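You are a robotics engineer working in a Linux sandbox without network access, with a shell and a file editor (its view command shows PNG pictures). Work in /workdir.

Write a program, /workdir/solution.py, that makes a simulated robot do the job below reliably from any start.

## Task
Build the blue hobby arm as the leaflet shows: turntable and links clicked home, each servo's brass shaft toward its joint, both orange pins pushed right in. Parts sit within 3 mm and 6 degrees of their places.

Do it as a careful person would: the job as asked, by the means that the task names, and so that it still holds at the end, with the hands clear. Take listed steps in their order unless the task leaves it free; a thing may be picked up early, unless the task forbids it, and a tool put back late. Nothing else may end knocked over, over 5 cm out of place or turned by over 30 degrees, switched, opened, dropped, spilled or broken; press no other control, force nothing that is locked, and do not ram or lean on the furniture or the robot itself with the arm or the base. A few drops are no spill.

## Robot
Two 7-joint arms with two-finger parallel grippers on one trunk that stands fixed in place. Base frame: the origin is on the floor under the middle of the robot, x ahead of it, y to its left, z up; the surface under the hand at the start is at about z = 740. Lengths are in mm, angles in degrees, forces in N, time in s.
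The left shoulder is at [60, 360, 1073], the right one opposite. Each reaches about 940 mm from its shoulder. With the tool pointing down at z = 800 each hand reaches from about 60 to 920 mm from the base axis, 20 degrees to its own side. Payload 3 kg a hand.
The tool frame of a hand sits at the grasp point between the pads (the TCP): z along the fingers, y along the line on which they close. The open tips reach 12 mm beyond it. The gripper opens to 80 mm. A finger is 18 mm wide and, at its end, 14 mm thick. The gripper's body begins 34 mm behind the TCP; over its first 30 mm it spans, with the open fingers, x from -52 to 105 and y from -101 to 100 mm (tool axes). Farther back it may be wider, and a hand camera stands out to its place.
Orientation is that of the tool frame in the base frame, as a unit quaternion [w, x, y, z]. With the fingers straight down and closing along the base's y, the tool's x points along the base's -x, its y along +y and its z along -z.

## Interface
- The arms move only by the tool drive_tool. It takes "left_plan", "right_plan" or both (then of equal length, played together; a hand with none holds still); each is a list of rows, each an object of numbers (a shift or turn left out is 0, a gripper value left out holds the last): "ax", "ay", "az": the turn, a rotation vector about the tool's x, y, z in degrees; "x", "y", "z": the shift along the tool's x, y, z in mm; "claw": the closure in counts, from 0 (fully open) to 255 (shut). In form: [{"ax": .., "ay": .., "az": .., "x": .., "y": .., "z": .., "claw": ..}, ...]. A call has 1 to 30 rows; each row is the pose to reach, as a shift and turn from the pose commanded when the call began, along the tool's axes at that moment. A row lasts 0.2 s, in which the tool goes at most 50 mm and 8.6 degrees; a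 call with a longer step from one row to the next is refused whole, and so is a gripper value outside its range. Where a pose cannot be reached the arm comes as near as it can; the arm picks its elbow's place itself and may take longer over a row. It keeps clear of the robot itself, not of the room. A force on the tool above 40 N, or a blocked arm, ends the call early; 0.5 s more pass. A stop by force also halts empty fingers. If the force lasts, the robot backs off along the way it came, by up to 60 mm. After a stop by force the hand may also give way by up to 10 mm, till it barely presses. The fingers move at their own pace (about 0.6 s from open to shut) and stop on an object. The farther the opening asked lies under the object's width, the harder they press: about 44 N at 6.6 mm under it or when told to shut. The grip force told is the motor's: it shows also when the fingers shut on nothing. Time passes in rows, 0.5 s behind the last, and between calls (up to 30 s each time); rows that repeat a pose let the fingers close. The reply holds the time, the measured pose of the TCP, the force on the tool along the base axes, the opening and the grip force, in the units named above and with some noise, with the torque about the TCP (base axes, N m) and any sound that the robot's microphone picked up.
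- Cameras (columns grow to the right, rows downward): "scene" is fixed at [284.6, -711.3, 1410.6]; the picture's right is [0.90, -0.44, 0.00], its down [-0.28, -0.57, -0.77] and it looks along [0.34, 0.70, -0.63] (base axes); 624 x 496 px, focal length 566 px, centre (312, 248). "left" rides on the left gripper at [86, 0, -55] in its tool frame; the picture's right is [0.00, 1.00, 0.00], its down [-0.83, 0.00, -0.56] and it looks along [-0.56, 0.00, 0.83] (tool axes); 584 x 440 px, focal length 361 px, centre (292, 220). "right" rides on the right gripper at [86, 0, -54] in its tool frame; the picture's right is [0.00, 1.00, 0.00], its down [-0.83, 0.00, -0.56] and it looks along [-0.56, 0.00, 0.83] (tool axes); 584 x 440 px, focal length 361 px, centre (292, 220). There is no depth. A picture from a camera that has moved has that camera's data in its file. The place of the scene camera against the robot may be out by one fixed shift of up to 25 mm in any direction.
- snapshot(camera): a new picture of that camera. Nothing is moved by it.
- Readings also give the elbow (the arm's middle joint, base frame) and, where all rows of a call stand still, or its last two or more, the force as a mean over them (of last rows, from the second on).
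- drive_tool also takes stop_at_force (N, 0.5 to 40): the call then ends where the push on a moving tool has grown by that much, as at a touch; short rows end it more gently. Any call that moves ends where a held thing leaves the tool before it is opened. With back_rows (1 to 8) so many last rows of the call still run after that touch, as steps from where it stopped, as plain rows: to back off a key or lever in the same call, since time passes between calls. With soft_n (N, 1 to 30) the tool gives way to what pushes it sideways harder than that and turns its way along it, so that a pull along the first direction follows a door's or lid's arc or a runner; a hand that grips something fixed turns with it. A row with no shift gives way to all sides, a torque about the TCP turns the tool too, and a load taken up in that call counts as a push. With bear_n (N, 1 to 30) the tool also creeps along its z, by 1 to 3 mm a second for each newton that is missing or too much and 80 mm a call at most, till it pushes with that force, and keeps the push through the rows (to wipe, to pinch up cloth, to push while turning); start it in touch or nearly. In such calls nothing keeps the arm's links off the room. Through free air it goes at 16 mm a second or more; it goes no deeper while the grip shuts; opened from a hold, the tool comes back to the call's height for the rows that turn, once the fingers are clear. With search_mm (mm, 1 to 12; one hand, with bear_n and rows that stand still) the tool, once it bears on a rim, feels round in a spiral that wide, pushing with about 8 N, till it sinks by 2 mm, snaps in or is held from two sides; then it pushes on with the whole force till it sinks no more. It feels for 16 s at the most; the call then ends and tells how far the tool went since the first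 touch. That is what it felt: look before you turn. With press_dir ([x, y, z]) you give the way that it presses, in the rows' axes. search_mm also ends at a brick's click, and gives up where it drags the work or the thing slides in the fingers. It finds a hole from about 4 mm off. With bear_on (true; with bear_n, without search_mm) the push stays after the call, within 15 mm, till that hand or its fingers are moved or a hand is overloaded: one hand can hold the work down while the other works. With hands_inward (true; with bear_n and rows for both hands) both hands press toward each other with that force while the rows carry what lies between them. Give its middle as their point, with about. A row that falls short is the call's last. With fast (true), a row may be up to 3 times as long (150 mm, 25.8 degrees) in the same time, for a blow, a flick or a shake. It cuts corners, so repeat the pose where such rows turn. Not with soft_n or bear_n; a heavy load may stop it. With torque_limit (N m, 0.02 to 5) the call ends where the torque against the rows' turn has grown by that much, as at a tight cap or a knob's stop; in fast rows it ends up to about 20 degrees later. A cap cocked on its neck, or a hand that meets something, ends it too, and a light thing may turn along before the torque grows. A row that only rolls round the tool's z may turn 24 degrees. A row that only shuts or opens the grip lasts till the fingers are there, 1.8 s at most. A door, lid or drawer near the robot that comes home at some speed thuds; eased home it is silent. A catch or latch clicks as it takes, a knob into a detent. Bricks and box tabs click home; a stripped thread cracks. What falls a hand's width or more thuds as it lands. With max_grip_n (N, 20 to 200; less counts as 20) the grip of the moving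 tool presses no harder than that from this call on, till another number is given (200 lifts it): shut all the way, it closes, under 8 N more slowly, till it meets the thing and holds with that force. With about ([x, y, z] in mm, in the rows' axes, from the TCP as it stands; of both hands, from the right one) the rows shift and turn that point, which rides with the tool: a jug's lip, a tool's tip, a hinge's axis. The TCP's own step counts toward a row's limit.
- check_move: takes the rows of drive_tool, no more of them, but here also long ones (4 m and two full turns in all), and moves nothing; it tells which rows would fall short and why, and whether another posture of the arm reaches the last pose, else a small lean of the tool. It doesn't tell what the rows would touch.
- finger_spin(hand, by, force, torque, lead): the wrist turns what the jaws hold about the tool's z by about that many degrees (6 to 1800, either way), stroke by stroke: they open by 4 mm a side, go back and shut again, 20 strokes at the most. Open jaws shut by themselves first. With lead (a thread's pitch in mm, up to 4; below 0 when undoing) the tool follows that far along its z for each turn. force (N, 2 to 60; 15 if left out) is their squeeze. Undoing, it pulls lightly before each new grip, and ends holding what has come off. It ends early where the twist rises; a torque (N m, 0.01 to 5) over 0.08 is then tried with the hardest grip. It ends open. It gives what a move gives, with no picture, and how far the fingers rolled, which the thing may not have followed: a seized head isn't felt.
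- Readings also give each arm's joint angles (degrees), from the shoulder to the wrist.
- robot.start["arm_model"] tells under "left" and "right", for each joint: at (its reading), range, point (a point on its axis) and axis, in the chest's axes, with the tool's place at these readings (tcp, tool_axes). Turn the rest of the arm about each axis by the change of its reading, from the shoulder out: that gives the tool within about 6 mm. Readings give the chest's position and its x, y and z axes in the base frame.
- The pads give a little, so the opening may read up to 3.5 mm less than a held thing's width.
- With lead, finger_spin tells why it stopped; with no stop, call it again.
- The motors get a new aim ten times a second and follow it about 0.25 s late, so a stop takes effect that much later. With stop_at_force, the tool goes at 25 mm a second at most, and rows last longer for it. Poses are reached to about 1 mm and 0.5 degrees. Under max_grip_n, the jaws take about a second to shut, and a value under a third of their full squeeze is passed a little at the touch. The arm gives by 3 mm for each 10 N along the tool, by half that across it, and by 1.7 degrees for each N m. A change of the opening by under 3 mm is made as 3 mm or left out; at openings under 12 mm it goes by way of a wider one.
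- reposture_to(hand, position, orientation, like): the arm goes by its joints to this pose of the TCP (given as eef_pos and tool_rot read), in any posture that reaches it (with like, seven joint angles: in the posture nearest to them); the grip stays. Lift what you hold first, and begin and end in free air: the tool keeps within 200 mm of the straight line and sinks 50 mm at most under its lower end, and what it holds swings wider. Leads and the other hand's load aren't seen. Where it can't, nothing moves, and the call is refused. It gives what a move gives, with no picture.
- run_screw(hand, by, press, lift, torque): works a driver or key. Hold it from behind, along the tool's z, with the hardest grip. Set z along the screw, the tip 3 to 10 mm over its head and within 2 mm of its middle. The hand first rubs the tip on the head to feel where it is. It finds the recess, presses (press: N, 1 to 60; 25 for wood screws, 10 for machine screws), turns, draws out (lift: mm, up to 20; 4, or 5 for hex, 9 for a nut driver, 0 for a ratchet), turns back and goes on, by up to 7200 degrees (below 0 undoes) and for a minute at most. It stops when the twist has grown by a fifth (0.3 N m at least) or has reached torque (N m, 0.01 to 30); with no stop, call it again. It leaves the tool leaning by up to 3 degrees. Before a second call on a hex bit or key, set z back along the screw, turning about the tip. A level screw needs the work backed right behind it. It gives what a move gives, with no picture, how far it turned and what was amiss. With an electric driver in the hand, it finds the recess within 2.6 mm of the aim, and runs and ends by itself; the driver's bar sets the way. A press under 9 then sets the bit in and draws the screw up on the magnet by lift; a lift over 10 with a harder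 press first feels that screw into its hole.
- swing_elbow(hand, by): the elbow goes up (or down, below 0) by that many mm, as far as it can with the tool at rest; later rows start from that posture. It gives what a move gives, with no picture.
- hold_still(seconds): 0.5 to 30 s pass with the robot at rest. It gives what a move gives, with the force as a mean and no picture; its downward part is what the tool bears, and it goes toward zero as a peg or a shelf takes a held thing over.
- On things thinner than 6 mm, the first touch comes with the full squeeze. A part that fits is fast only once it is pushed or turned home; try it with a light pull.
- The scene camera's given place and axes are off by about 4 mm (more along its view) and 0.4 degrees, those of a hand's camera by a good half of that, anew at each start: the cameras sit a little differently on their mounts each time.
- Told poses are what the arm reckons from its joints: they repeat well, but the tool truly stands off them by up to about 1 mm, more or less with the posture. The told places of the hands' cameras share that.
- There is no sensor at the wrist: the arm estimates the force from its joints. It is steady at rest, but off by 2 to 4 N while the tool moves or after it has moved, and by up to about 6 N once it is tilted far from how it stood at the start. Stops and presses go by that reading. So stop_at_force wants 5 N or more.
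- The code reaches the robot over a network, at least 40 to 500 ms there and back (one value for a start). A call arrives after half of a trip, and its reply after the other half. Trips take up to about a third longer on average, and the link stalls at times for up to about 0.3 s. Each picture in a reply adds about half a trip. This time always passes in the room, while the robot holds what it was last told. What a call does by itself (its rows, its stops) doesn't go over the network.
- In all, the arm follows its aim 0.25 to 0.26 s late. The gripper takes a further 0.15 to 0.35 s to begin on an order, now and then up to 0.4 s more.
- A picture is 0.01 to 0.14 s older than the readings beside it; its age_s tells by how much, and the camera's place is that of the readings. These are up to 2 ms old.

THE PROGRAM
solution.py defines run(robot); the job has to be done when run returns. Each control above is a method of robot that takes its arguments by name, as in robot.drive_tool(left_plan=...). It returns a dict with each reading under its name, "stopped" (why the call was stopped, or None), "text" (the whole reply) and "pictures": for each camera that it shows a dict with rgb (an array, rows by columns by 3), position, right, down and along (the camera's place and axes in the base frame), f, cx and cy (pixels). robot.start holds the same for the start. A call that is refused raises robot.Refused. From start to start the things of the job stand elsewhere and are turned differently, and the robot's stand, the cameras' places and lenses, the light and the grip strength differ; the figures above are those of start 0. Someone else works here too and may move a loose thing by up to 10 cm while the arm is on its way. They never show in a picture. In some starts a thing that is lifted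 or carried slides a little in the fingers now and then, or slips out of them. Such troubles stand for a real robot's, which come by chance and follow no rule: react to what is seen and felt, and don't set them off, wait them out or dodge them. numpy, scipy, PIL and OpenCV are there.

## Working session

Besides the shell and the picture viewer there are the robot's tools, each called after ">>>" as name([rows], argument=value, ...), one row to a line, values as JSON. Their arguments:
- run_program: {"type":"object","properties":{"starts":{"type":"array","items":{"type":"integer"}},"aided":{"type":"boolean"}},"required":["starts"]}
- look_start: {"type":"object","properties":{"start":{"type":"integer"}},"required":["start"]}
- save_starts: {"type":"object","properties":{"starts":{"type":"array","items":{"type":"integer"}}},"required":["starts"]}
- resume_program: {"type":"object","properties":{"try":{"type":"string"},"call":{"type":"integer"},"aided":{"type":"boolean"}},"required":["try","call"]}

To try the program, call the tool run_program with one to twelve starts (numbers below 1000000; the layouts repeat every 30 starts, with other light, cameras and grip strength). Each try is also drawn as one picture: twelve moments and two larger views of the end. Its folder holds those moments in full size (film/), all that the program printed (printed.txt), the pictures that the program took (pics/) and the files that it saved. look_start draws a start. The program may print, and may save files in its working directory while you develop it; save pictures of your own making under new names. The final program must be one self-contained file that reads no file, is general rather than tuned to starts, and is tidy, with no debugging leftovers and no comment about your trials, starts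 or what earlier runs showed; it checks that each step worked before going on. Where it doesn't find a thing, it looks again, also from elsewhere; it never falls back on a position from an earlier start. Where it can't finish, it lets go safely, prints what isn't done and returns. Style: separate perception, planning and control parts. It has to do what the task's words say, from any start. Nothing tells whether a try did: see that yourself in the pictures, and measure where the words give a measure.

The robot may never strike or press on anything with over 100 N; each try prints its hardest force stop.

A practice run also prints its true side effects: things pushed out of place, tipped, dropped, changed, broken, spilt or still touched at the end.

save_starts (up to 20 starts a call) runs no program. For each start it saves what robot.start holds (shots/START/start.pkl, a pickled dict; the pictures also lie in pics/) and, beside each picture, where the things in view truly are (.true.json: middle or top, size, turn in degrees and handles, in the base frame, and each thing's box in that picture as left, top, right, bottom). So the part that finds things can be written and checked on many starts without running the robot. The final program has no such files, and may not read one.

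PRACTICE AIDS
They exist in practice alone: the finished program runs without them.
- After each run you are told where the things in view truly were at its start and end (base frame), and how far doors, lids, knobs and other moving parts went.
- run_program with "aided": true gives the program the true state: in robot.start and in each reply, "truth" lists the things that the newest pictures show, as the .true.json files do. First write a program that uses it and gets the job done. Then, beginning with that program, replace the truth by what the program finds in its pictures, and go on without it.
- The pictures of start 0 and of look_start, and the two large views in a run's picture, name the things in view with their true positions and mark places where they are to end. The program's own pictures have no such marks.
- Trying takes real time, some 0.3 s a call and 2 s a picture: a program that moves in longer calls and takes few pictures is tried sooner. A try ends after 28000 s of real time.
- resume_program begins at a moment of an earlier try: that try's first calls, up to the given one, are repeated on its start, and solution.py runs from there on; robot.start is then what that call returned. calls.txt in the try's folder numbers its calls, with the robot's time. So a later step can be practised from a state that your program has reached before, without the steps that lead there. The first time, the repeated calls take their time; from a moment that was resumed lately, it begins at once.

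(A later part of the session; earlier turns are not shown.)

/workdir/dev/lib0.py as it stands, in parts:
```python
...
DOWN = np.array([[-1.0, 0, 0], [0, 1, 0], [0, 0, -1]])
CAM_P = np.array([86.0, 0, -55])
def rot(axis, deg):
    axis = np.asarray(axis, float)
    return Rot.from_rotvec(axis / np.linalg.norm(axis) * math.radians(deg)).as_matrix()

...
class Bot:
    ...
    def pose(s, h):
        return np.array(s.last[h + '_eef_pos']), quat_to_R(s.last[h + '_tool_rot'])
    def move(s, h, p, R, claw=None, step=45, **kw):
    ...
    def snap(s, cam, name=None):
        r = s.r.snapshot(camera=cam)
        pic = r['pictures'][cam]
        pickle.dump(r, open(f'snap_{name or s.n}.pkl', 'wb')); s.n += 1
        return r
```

View /workdir/m.png

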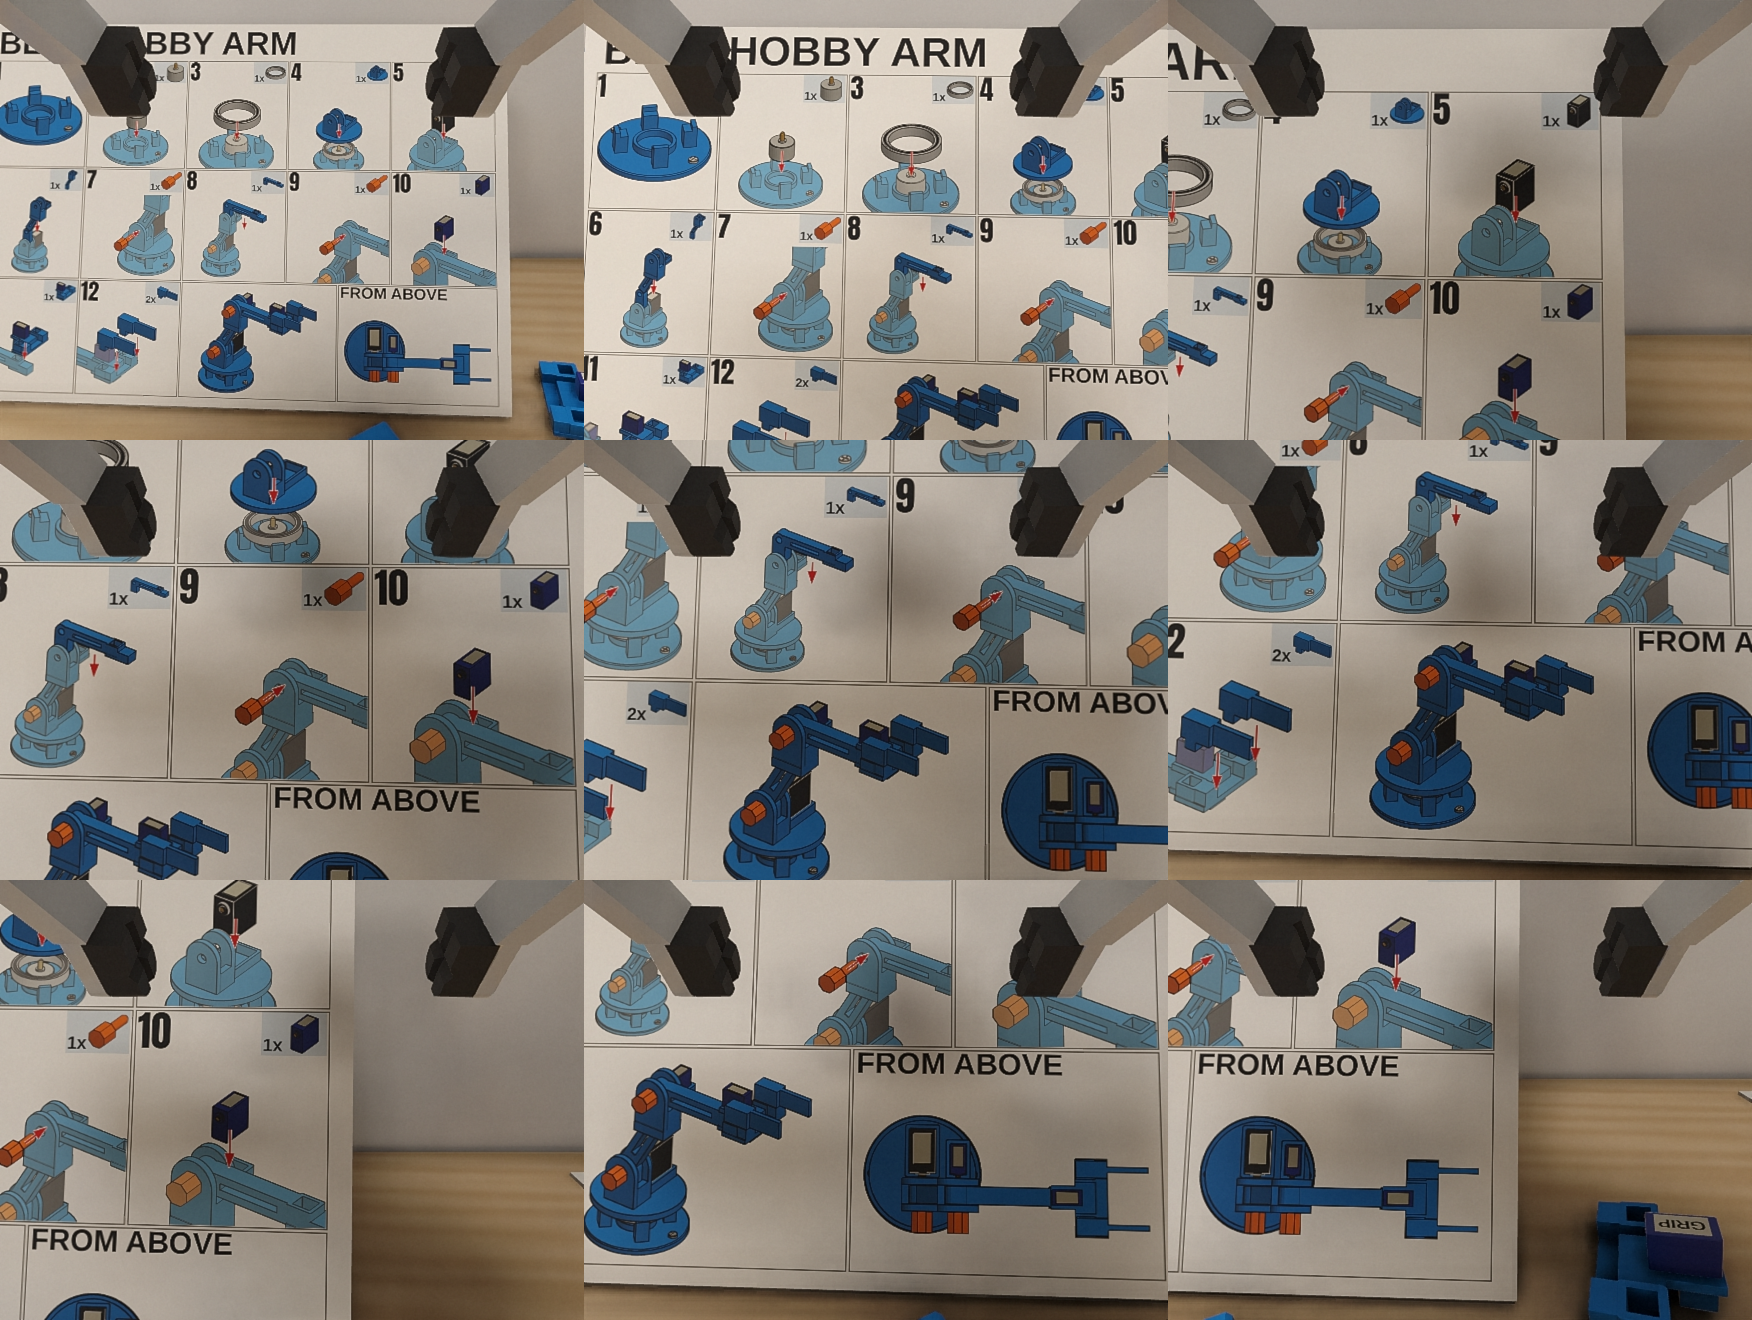

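```bash
cd /workdir; cat dev/lib0.py > solution.py; cat >> solution.py <<'EOF'

def run(robot):
    b = Bot(robot)
    Z = rot([0,0,1], -3)
    R = Z @ rot([0, 1, 0], -29) @ DOWN
    up = Z @ np.array([0.454, 0, 0.891]); nrm = Z @ np.array([-0.891, 0, 0.454]); lf = Z @ np.array([0,1.,0])
    c = np.array([918, -17, 873.0]) + Z @ np.array([-28, 0, 0])
    for h, ys in (('left', [160, 80]), ('right', [-160, -80, 0])):
        p0, R0 = b.pose(h)
        b.move(h, c + lf*ys[0] + nrm*200 + up*75 - R @ CAM_P, R)
        for i, u in enumerate([85, 0, -80]):
            for j, y in enumerate(ys[::(1 if i != 1 else -1)]):
                cam = c + up * u + lf * y + nrm * 135
                b.move(h, cam - R @ CAM_P, R)
                b.snap(h, f'leaf{i}_{y}')
        b.move(h, p0, R0)
    p0, R0 = b.pose('right')
    r = b.move('right', [1000, -400, 1100], R0); print(r['text'])
    r = robot.drive_tool(right_plan=[{'x': 0}, {'x': 0}]); print(r['text'])
    r = robot.drive_tool(right_plan=[{'x': 40}, {'x': 80}]); print(r['text'])
    r = robot.drive_tool(right_plan=[{'x': 40}, {'x': 80}]); print(r['text'])
    r = robot.drive_tool(right_plan=[{'x': 40}, {'x': 80}]); print(r['text'])
    print(robot.check_move(right_plan=[{'x': -400}]))
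    print(r.keys())
EOF
```

```text
(no output)
```

>>> run_program(starts=[26], aided=true)

```text
start 26: the program ran to its end; ended at 36 s after 40 calls; force stops 0; side effects: none; picture: runs/005_start26/film.png
truly, at the start (base frame, mm): base motor middle [772.0, 182.0, 755.0], turned -163.0 degrees; ring bearing middle [511.0, 154.0, 745.0], turned 169.0 degrees; large servo middle [669.0, 110.0, 760.0], turned 5.0 degrees; small servo middle [422.0, 11.0, 752.0], turned 146.0 degrees; gripper palm middle [646.0, -97.0, 756.0], turned 8.0 degrees; gripper finger middle [611.0, -331.0, 749.0], turned 32.0 degrees; gripper finger middle [466.0, -155.0, 749.0], turned -87.0 degrees; joint pin middle [495.0, -24.0, 748.0], turned -124.0 degrees; joint pin middle [563.0, -109.0, 748.0], turned -91.0 degrees; turntable middle [617.0, 199.0, 766.0], turned 89.0 degrees; upper arm link middle [720.0, -9.0, 772.0], turned -33.0 degrees; forearm link middle [727.0, -190.0, 753.0], turned -6.0 degrees; link stand middle [735.0, -135.0, 753.0], turned -90.0 degrees; finger stand middle [565.0, -255.0, 747.0], turned -90.0 degrees; hobby arm leaflet middle [918.0, -17.0, 873.0], turned -93.0 degrees; target cup middle [655.0, -410.0, 762.0], turned 90.0 degrees
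truly, at the end (base frame, mm): base motor middle [772.0, 182.0, 755.0], turned -163.0 degrees; ring bearing middle [511.0, 154.0, 745.0], turned 169.0 degrees; large servo middle [669.0, 110.0, 760.0], turned 5.0 degrees; small servo middle [422.0, 11.0, 752.0], turned 146.0 degrees; gripper palm middle [646.0, -97.0, 756.0], turned 8.0 degrees; gripper finger middle [611.0, -331.0, 749.0], turned 32.0 degrees; gripper finger middle [466.0, -155.0, 749.0], turned -87.0 degrees; joint pin middle [495.0, -24.0, 748.0], turned -124.0 degrees; joint pin middle [563.0, -109.0, 748.0], turned -91.0 degrees; turntable middle [617.0, 199.0, 766.0], turned 89.0 degrees; upper arm link middle [720.0, -9.0, 772.0], turned -33.0 degrees; forearm link middle [727.0, -190.0, 753.0], turned -6.0 degrees; finger stand middle [565.0, -255.0, 747.0], turned -90.0 degrees; target cup middle [655.0, -410.0, 762.0], turned 90.0 degrees; target cup middle [545.0, -410.0, 762.0], turned 90.0 degrees; target cup middle [655.0, -490.0, 762.0], turned 90.0 degrees
], 'yaw': -163.0, 'tilt': 0, 'foot_top_z': [740.0, 770.0]}, {'name': 'ring bearing', 'centre': [511.0, 154.0, 745.0], 'size': [58.0, 58.0, 10.0], 'yaw': 169.0, 'tilt': 0, 'foot_top_z': [740.0, 750.0]}, {'name': 'large servo', 'centre': [669.0, 110.0, 760.0], 'size': [20.0, 34.0, 40.0], 'yaw': 5.0, 'tilt': 0, 'foot_top_z': [740.0, 780.0]}, {'name': 'small servo', 'centre': [422.0, 11.0, 752.0], 'size': [12.0, 23.0, 24.0], 'yaw': 146.0, 'tilt': 0, 'foot_top_z': [740.0, 764.0]}, {'name': 'gripper palm', 'centre': [646.0, -97.0, 756.0], 'size': [44.0, 60.0, 37.0], 'yaw': 8.0, 'tilt': 15, 'foot_top_z': [732.0, 779.0]}, {'name': 'gripper finger', 'centre': [466.0, -155.0, 749.0], 'size': [55.0, 13.0, 26.0], 'yaw': -87.0, 'tilt': 12, 'foot_top_z':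 [731.0, 767.0]}, {'name': 'joint pin', 'centre': [495.0, -24.0, 748.0], 'size': [16.0, 16.0, 41.0], 'yaw': -124.0, 'tilt': 90, 'foot_top_z': [740.0, 756.0]}, {'name': 'joint pin', 'centre': [563.0, -109.0, 748.0], 'size': [16.0, 16.0, 41.0], 'yaw': -91.0, 'tilt': 90, 'foot_top_z': [740.0, 756.0]}, {'name': 'turntable', 'centre': [617.0, 199.0, 766.0], 'size': [84.0, 84.0, 52.0], 'yaw': 89.0, 'tilt': 0, 'foot_top_z': [740.0, 792.0]}, {'name': 'upper arm link', 'centre': [720.0, -9.0, 772.0], 'size': [54.0, 56.0, 134.0], 'yaw': -33.0, 'tilt': 95, 'foot_top_z': [738.0, 806.0]}, {'name': 'forearm link', 'centre': [727.0, -190.0, 753.0], 'size': [115.0, 17.0, 39.0], 'yaw': -6.0, 'tilt': 90, 'foot_top_z': [742.0, 763.0]}, {'name': 'finger stand', 'centre': [565.0, -255.0, 747.0], 'size': [62.0, 84.0, 15.0], 'yaw': -90.0, 'tilt': 0, 'foot_top_z': [740.0, 755.0]}, {'name': 'target cup', 'centre': [545.0, -410.0, 762.0], 'size': [50.0, 50.0, 45.0], 'yaw': 90.0, 'tilt': 180, 'foot_top_z': [740.0, 785.0]}, {'name': 'target cup', 'centre': [545.0, -490.0, 762.0], 'size': [50.0, 50.0, 45.0], 'yaw': 90.0, 'tilt': 180, 'foot_top_z': [740.0, 785.0]}, {'name': 'link stand', 'centre': [735.0, -135.0, 753.0], 'size': [320.0, 56.0, 26.0], 'yaw': -90.0, 'tilt': 0, 'foot_top_z': [740.0, 766.0]}], 'pictures': {}}
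dict_keys(['stopped', 'text', 'time_s', 'left_eef_pos', 'left_tool_rot', 'left_ft_force', 'left_ft_torque', 'left_grip_width', 'left_grasp_force', 'left_joint angles', 'left_elbow', 'right_eef_pos', 'right_tool_rot', 'right_ft_force', 'right_ft_torque', 'right_grip_width', 'right_grasp_force', 'right_joint angles', 'right_elbow', "right joints allow a turn about the tool's z of", 'chest position', 'chest axes', 'truth', 'pictures'])
```

```bash
cd /workdir/runs/005_start26; grep -v '^left\|^chest' printed.txt | cut -c1-400; python3 -c "
import pickle,numpy as np,cv2
from PIL import Image
def g(n): 
    p=pickle.load(open(f'snap_{n}.pkl','rb'))['pictures']; im=list(p.values())[0]['rgb'][::-1,::-1]
    im=im[90:440,110:474]
    return cv2.resize(np.clip(im*1.5,0,255).astype('uint8'),None,fx=1.6,fy=1.6,interpolation=cv2.INTER_CUBIC)
Image.fromarray(np.vstack([np.hstack([g(f'leaf{i}_{y}') for y in (160,80,0)]) for i in range(3)])).save('/workdir/m.png')
Image.fromarray(np.vstack([np.hstack([g(f'leaf{i}_{y}') for y in (-80,-160)]) for i in range(3)])).save('/workdir/m2.png')
"
```

```text
move left [ 856.2  146.5 1024.2] err [-0.1 -0.3  0.7] 0.44 None [] 2.4
move left [ 918.6  143.2 1003.6] err [-0.2 -0.2 -1.3] 0.4 None [] 3.7
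move left [ 914.4   63.3 1003.6] err [ 2.1 48.1 -0.3] 0.47 None [] 5.0
move left [875.8  65.3 927.9] err [-0.1  0.3  0.6] 0.16 None [] 6.6
move left [880.  145.2 927.9] err [0.1 0.3 0. ] 0.07 None [] 8.1
move left [843.8 147.1 856.6] err [0.1 1.  0. ] 0.22 None [] 9.3
move left [839.6  67.2 856.6] err [-0.1 -1.3 -0.7] 0.2 None [] 10.6
move left [ 510.2  249.7 1081.1] err [-0.2  0.1  0.2] 0.47 None [] 13.3
move right [ 839.5 -173.1 1024.2] err [-0.8  0.1  1.4] 0.27 None [] 14.9
move right [ 901.8 -176.4 1003.6] err [ 1.1 -0.  -0.6] 0.33 None [] 16.1
move right [ 906.   -96.5 1003.6] err [-0.1 -0.1  2.1] 0.2 None [] 17.5
move right [ 910.2  -16.6 1003.6] err [ -5.  -73.7  -0. ] 0.1 None [] 18.8
move right [871.7 -14.6 927.9] err [ 0.5 -0.2  0.6] 0.28 None [] 20.3
move right [867.5 -94.5 927.9] err [-0.8  0.3 -0.6] 0.34 None [] 21.7
move right [ 863.3 -174.4  927.9] err [0.1 1.7 0.2] 0.3 None [] 22.9
move right [ 827.  -172.5  856.6] err [ 0.7 -1.4  0.3] 0.17 None [] 24.1
move right [831.2 -92.6 856.6] err [-0.4 -0.4 -0.2] 0.47 None [] 25.2
move right [835.4 -12.7 856.6] err [0.2 0.3 0.5] 0.2 None [] 26.4
move right [ 645.6 -147.6  999.8] err [-0.5 -1.2 -1.8] 0.62 None [] 28.7
move right [1000 -400 1100] err [-160.2  112.6  -46.8] 0.16 None [] 30.9
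time_s: 30.9
right_eef_pos: [839.8, -287.4, 1053.2]
right_tool_rot: [0.002, -0.003, 1.0, 0.003]
right_ft_force: [-2.0, 0.6, 0.1]
right_ft_torque: [-0.06, -0.35, -0.02]
right_grip_width: 80.0
right_grasp_force: 0.1
right_joint angles: [6.5, 59.7, -4.2, 28.0, 3.9, 92.2, 4.3]
right_elbow: [373.0, -329.9, 1162.0]
right hand out of reach, approached as far as the arm can: row 6 (row 6: the arm is stretched; short by 23.0 mm and 0.0 degrees)
right joints allow a turn about the tool's z of: [110.0, -220.0]
time_s: 31.9
right_eef_pos: [839.8, -287.1, 1053.5]
right_tool_rot: [0.002, -0.003, 1.0, 0.003]
right_ft_force: [-2.1, 0.5, 0.1]
right_mean force: [-2.07, 0.51, 0.1]
right_ft_torque: [-0.05, -0.35, -0.03]
right_grip_width: 80.0
right_grasp_force: 0.1
right_joint angles: [6.5, 59.6, -4.2, 28.0, 3.9, 92.2, 4.3]
right_elbow: [373.0, -329.9, 1162.0]
right joints allow a turn about the tool's z of: [110.0, -220.0]
time_s: 33.5
right_eef_pos: [759.8, -287.3, 1052.3]
right_tool_rot: [0.002, -0.003, 1.0, 0.003]
right_ft_force: [-1.0, 0.1, -0.7]
right_ft_torque: [-0.01, -0.28, 0.01]
right_grip_width: 80.0
right_grasp_force: 0.0
right_joint angles: [9.8, 29.0, -5.1, 80.6, 2.9, 70.3, 4.1]
right_elbow: [283.0, -329.0, 1310.0]
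right joints allow a turn about the tool's z of: [120.0, -220.0]
time_s: 34.5
right_eef_pos: [679.9, -287.0, 1052.8]
right_tool_rot: [0.003, -0.003, 1.0, 0.002]
right_ft_force: [-1.3, 0.7, -0.1]
right_ft_torque: [0.02, -0.33, 0.05]
right_grip_width: 80.0
right_grasp_force: 0.2
right_joint angles: [11.3, 13.7, -5.0, 103.4, 1.6, 62.6, 5.4]
right_elbow: [213.0, -336.9, 1361.1]
right joints allow a turn about the tool's z of: [120.0, -220.0]
time_s: 36.3
right_eef_pos: [600.5, -287.6, 1052.6]
right_tool_rot: [0.001, -0.003, 1.0, 0.003]
right_ft_force: [-1.0, 1.2, 0.1]
right_ft_torque: [-0.12, -0.29, 0.1]
right_grip_width: 80.0
right_grasp_force: 0.1
right_joint angles: [12.0, 0.6, -4.5, 120.7, 0.3, 58.6, 7.1]
right_elbow: [144.9, -348.0, 1388.0]
right joints allow a turn about the tool's z of: [110.0, -210.0]
{'stopped': None, 'text': 'right hand would fall short: row 1 (row 1: the arm is stretched; short by 161.0 mm and 0.0 degrees; no clear posture reaches the last pose from here)', 'right hand would fall short': 'row 1 (row 1: the arm is stretched; short by 161.0 mm and 0.0 degrees; no clear posture reaches the last pose from here)', 'truth': [{'name': 'base motor', 'centre': [772.0, 182.0, 755.0], 
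dict_keys(['stopped', 'text', 'time_s', 'left_eef_pos', 'left_tool_rot', 'left_ft_force', 'left_ft_torque', 'left_grip_width', 'left_grasp_force', 'left_joint angles', 'left_elbow', 'right_eef_pos', 'right_tool_rot', 'right_ft_force', 'right_ft_torque', 'right_grip_width', 'right_grasp_force', 'right_joint angles', 'right_elbow', "right joints allow a turn about the tool's z of", 'chest position',
```

View /workdir/m.png

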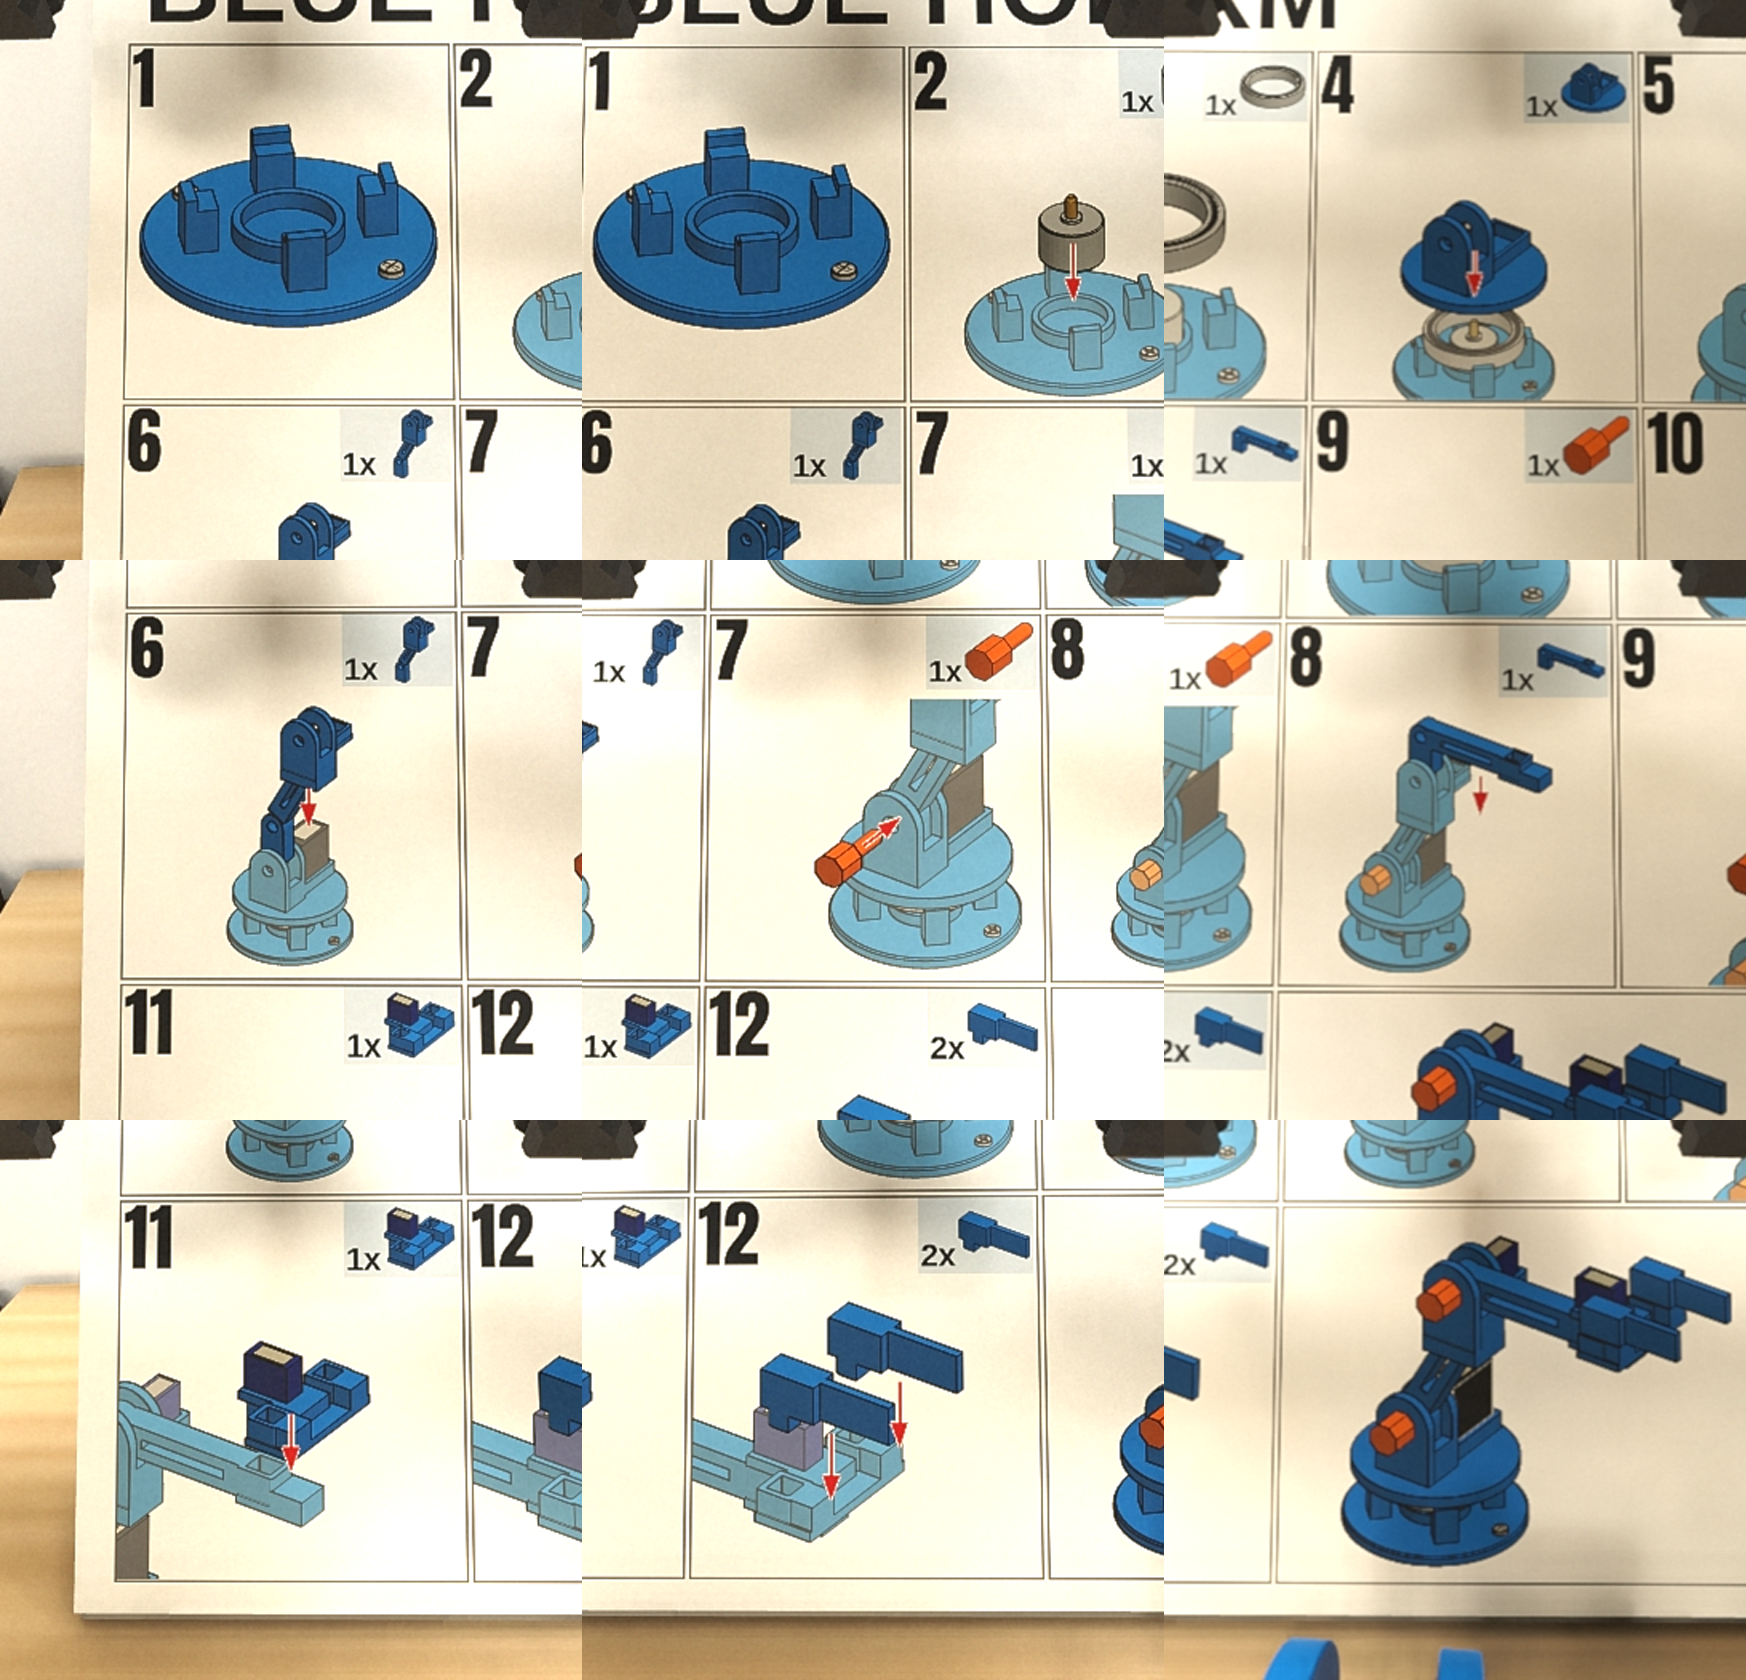

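View /workdir/m2.png

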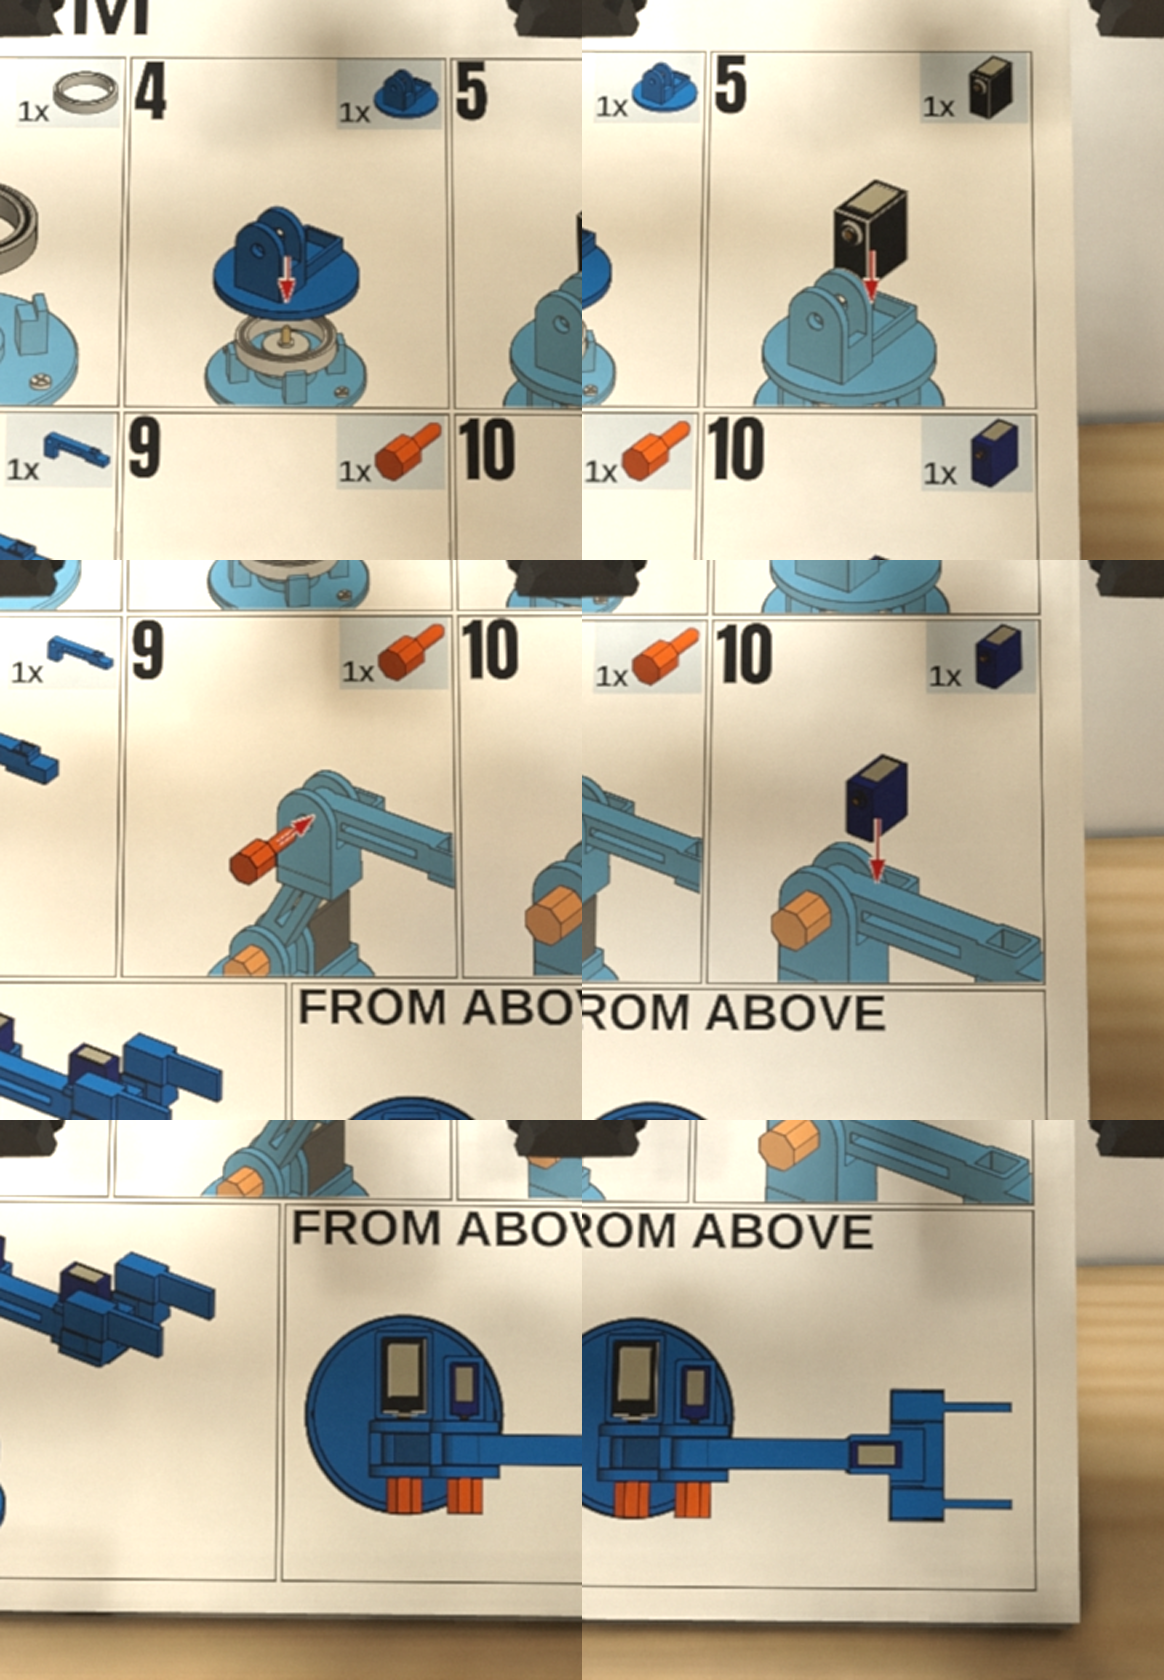

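```bash
cd /workdir; python3 -c "
import pickle,numpy as np
from scipy.spatial.transform import Rotation as Rot
np.set_printoptions(precision=2,suppress=True,linewidth=200)
for s in range(0,30,3):
    d=pickle.load(open(f'shots/{s}/start.pkl','rb'))
    for h in ('left','right'):
        q=d[h+'_tool_rot']; R=Rot.from_quat([q[1],q[2],q[3],q[0]]).as_matrix(); p=np.array(d[h+'_eef_pos'])
        c=d['pictures'][h]
        print(s,h,p,R.T@(c['position']-p),(R.T@c['along']).round(4),(R.T@c['right']).round(4),c['f'],c['cx'],c['cy'],c['rgb'].shape, d['chest position'])
    c=d['pictures']['scene']; print('   scene',c['position'],c['along'],c['f'],c['rgb'].shape)
"
python3 -c "
import pickle,numpy as np
from PIL import Image
rows=[]
for s in range(0,12,3):
    rows.append(np.hstack([pickle.load(open(f'/workdir/shots/{s+i}/start.pkl','rb'))['pictures']['right']['rgb'] for i in range(3)]))
Image.fromarray(np.vstack(rows)).save('/workdir/m.png')
"; which gcc cc g++
```

```text
0 left [ 502.2  221.2 1045.6] [ 85.71   0.34 -54.43] [-0.56  0.    0.83] [ 0.  1. -0.] 361.0 292.0 220.0 (440, 584, 3) [0.0, 0.1, 1072.9]
0 right [ 522.2 -227.2 1063.3] [ 85.8   0.  -55.3] [-0.56  0.    0.83] [ 0.  1. -0.] 361.0 292.0 220.0 (440, 584, 3) [0.0, 0.1, 1072.9]
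   scene [ 284.6 -711.3 1410.6] [ 0.34  0.7  -0.63] 566.0 (496, 624, 3)
3 left [ 631.1  284.9 1024.8] [ 85.71  -0.5  -54.23] [-0.56 -0.    0.83] [-0.  1.  0.] 361.0 292.0 220.0 (440, 584, 3) [-0.1, 0.1, 1073.1]
3 right [ 543.8 -193.5  982.8] [ 85.7   -0.13 -55.1 ] [-0.56 -0.    0.83] [-0.  1.  0.] 361.0 292.0 220.0 (440, 584, 3) [-0.1, 0.1, 1073.1]
   scene [ 362.5  -20.9 1758.3] [ 0.25  0.03 -0.97] 643.4 (496, 624, 3)
6 left [ 579.7  214.5 1009.1] [ 85.71  -0.73 -54.23] [-0.56 -0.    0.83] [-0.  1.  0.] 361.0 292.0 220.0 (440, 584, 3) [-0.0, -0.0, 1073.0]
6 right [ 484.4 -280.9  995.1] [ 85.69  -0.1  -55.37] [-0.56 -0.    0.83] [-0.  1.  0.] 361.0 292.0 220.0 (440, 584, 3) [-0.0, -0.0, 1073.0]
   scene [ 438.3 -508.9 1544.2] [ 0.15  0.58 -0.8 ] 612.1 (496, 624, 3)
9 left [546.4 168.8 989.7] [ 86.1   0.  -54. ] [-0.56 -0.    0.83] [-0.  1.  0.] 361.0 292.0 220.0 (440, 584, 3) [-0.0, -0.2, 1073.1]
9 right [ 464.4 -299.  1083.8] [ 85.6    0.17 -55.2 ] [-0.56 -0.    0.83] [-0.  1.  0.] 361.0 292.0 220.0 (440, 584, 3) [-0.0, -0.2, 1073.1]
   scene [ 440.6 -841.6 1409.5] [ 0.14  0.79 -0.6 ] 597.0 (496, 624, 3)
12 left [548.  256.  985.1] [ 85.6   -0.23 -54.2 ] [-0.56 -0.    0.83] [0. 1. 0.] 361.0 292.0 220.0 (440, 584, 3) [0.0, 0.1, 1072.9]
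12 right [ 512.4 -200.5  989.9] [ 85.9  -0.3 -55. ] [-0.56 -0.    0.83] [0. 1. 0.] 361.0 292.0 220.0 (440, 584, 3) [0.0, 0.1, 1072.9]
   scene [ 225.8 -800.6 1395. ] [ 0.37  0.76 -0.54] 542.7 (496, 624, 3)
15 left [ 621.7  212.2 1036.7] [ 85.71   0.27 -54.43] [-0.56 -0.    0.83] [-0.  1. -0.] 361.0 292.0 220.0 (440, 584, 3) [-0.0, 0.0, 1073.0]
15 right [ 470.2 -288.4 1089.9] [ 85.59   0.34 -55.27] [-0.56 -0.    0.83] [-0.  1. -0.] 361.0 292.0 220.0 (440, 584, 3) [-0.0, 0.0, 1073.0]
   scene [ 240.5 -935.4 1611.8] [ 0.29  0.74 -0.6 ] 681.4 (496, 624, 3)
18 left [522.9 180.6 984. ] [ 85.4    0.41 -54.2 ] [-0.56  0.    0.83] [0. 1. 0.] 361.0 292.0 220.0 (440, 584, 3) [0.0, 0.1, 1073.2]
18 right [ 603.  -263.6 1040.6] [ 85.3  -0.2 -55.5] [-0.56  0.    0.83] [ 0.  1. -0.] 361.0 292.0 220.0 (440, 584, 3) [0.0, 0.1, 1073.2]
   scene [ 140.9 -701.5 1385.8] [ 0.49  0.71 -0.51] 615.6 (496, 624, 3)
21 left [ 611.8  334.5 1011.3] [ 85.9   -0.07 -53.6 ] [-0.56 -0.    0.83] [0. 1. 0.] 361.0 292.0 220.0 (440, 584, 3) [0.1, -0.1, 1073.1]
21 right [ 638.1 -122.6  990.9] [ 85.8   -0.07 -55.3 ] [-0.56 -0.    0.83] [-0.  1.  0.] 361.0 292.0 220.0 (440, 584, 3) [0.1, -0.1, 1073.1]
   scene [ 245.4 -855.4 1690.5] [ 0.34  0.71 -0.62] 681.4 (496, 624, 3)
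24 left [ 486.1  202.  1055.2] [ 85.4   -0.43 -54.3 ] [-0.56 -0.    0.83] [-0.  1.  0.] 361.0 292.0 220.0 (440, 584, 3) [-0.0, -0.1, 1072.8]
24 right [ 509.4 -232.5 1041.2] [ 85.59  -0.4  -55.37] [-0.56  0.    0.83] [-0.  1. -0.] 361.0 292.0 220.0 (440, 584, 3) [-0.0, -0.1, 1072.8]
   scene [  90.8 -715.6 1385.6] [ 0.5   0.69 -0.52] 570.0 (496, 624, 3)
27 left [ 532.3  292.3 1017. ] [ 85.    0.4 -54.1] [-0.56 -0.    0.83] [-0.  1.  0.] 361.0 292.0 220.0 (440, 584, 3) [-0.0, -0.1, 1072.8]
27 right [ 626.7 -229.9 1075.4] [ 85.6   -0.43 -55.6 ] [-0.56 -0.    0.83] [-0.  1. -0.] 361.0 292.0 220.0 (440, 584, 3) [-0.0, -0.1, 1072.8]
   scene [ 312.8 -677.7 1370.1] [ 0.28  0.75 -0.59] 593.1 (496, 624, 3)which: no gcc in (/usr/local/sbin:/usr/local/bin:/usr/sbin:/usr/bin:/sbin:/bin)
which: no cc in (/usr/local/sbin:/usr/local/bin:/usr/sbin:/usr/bin:/sbin:/bin)
which: no g++ in (/usr/local/sbin:/usr/local/bin:/usr/sbin:/usr/bin:/sbin:/bin)
```

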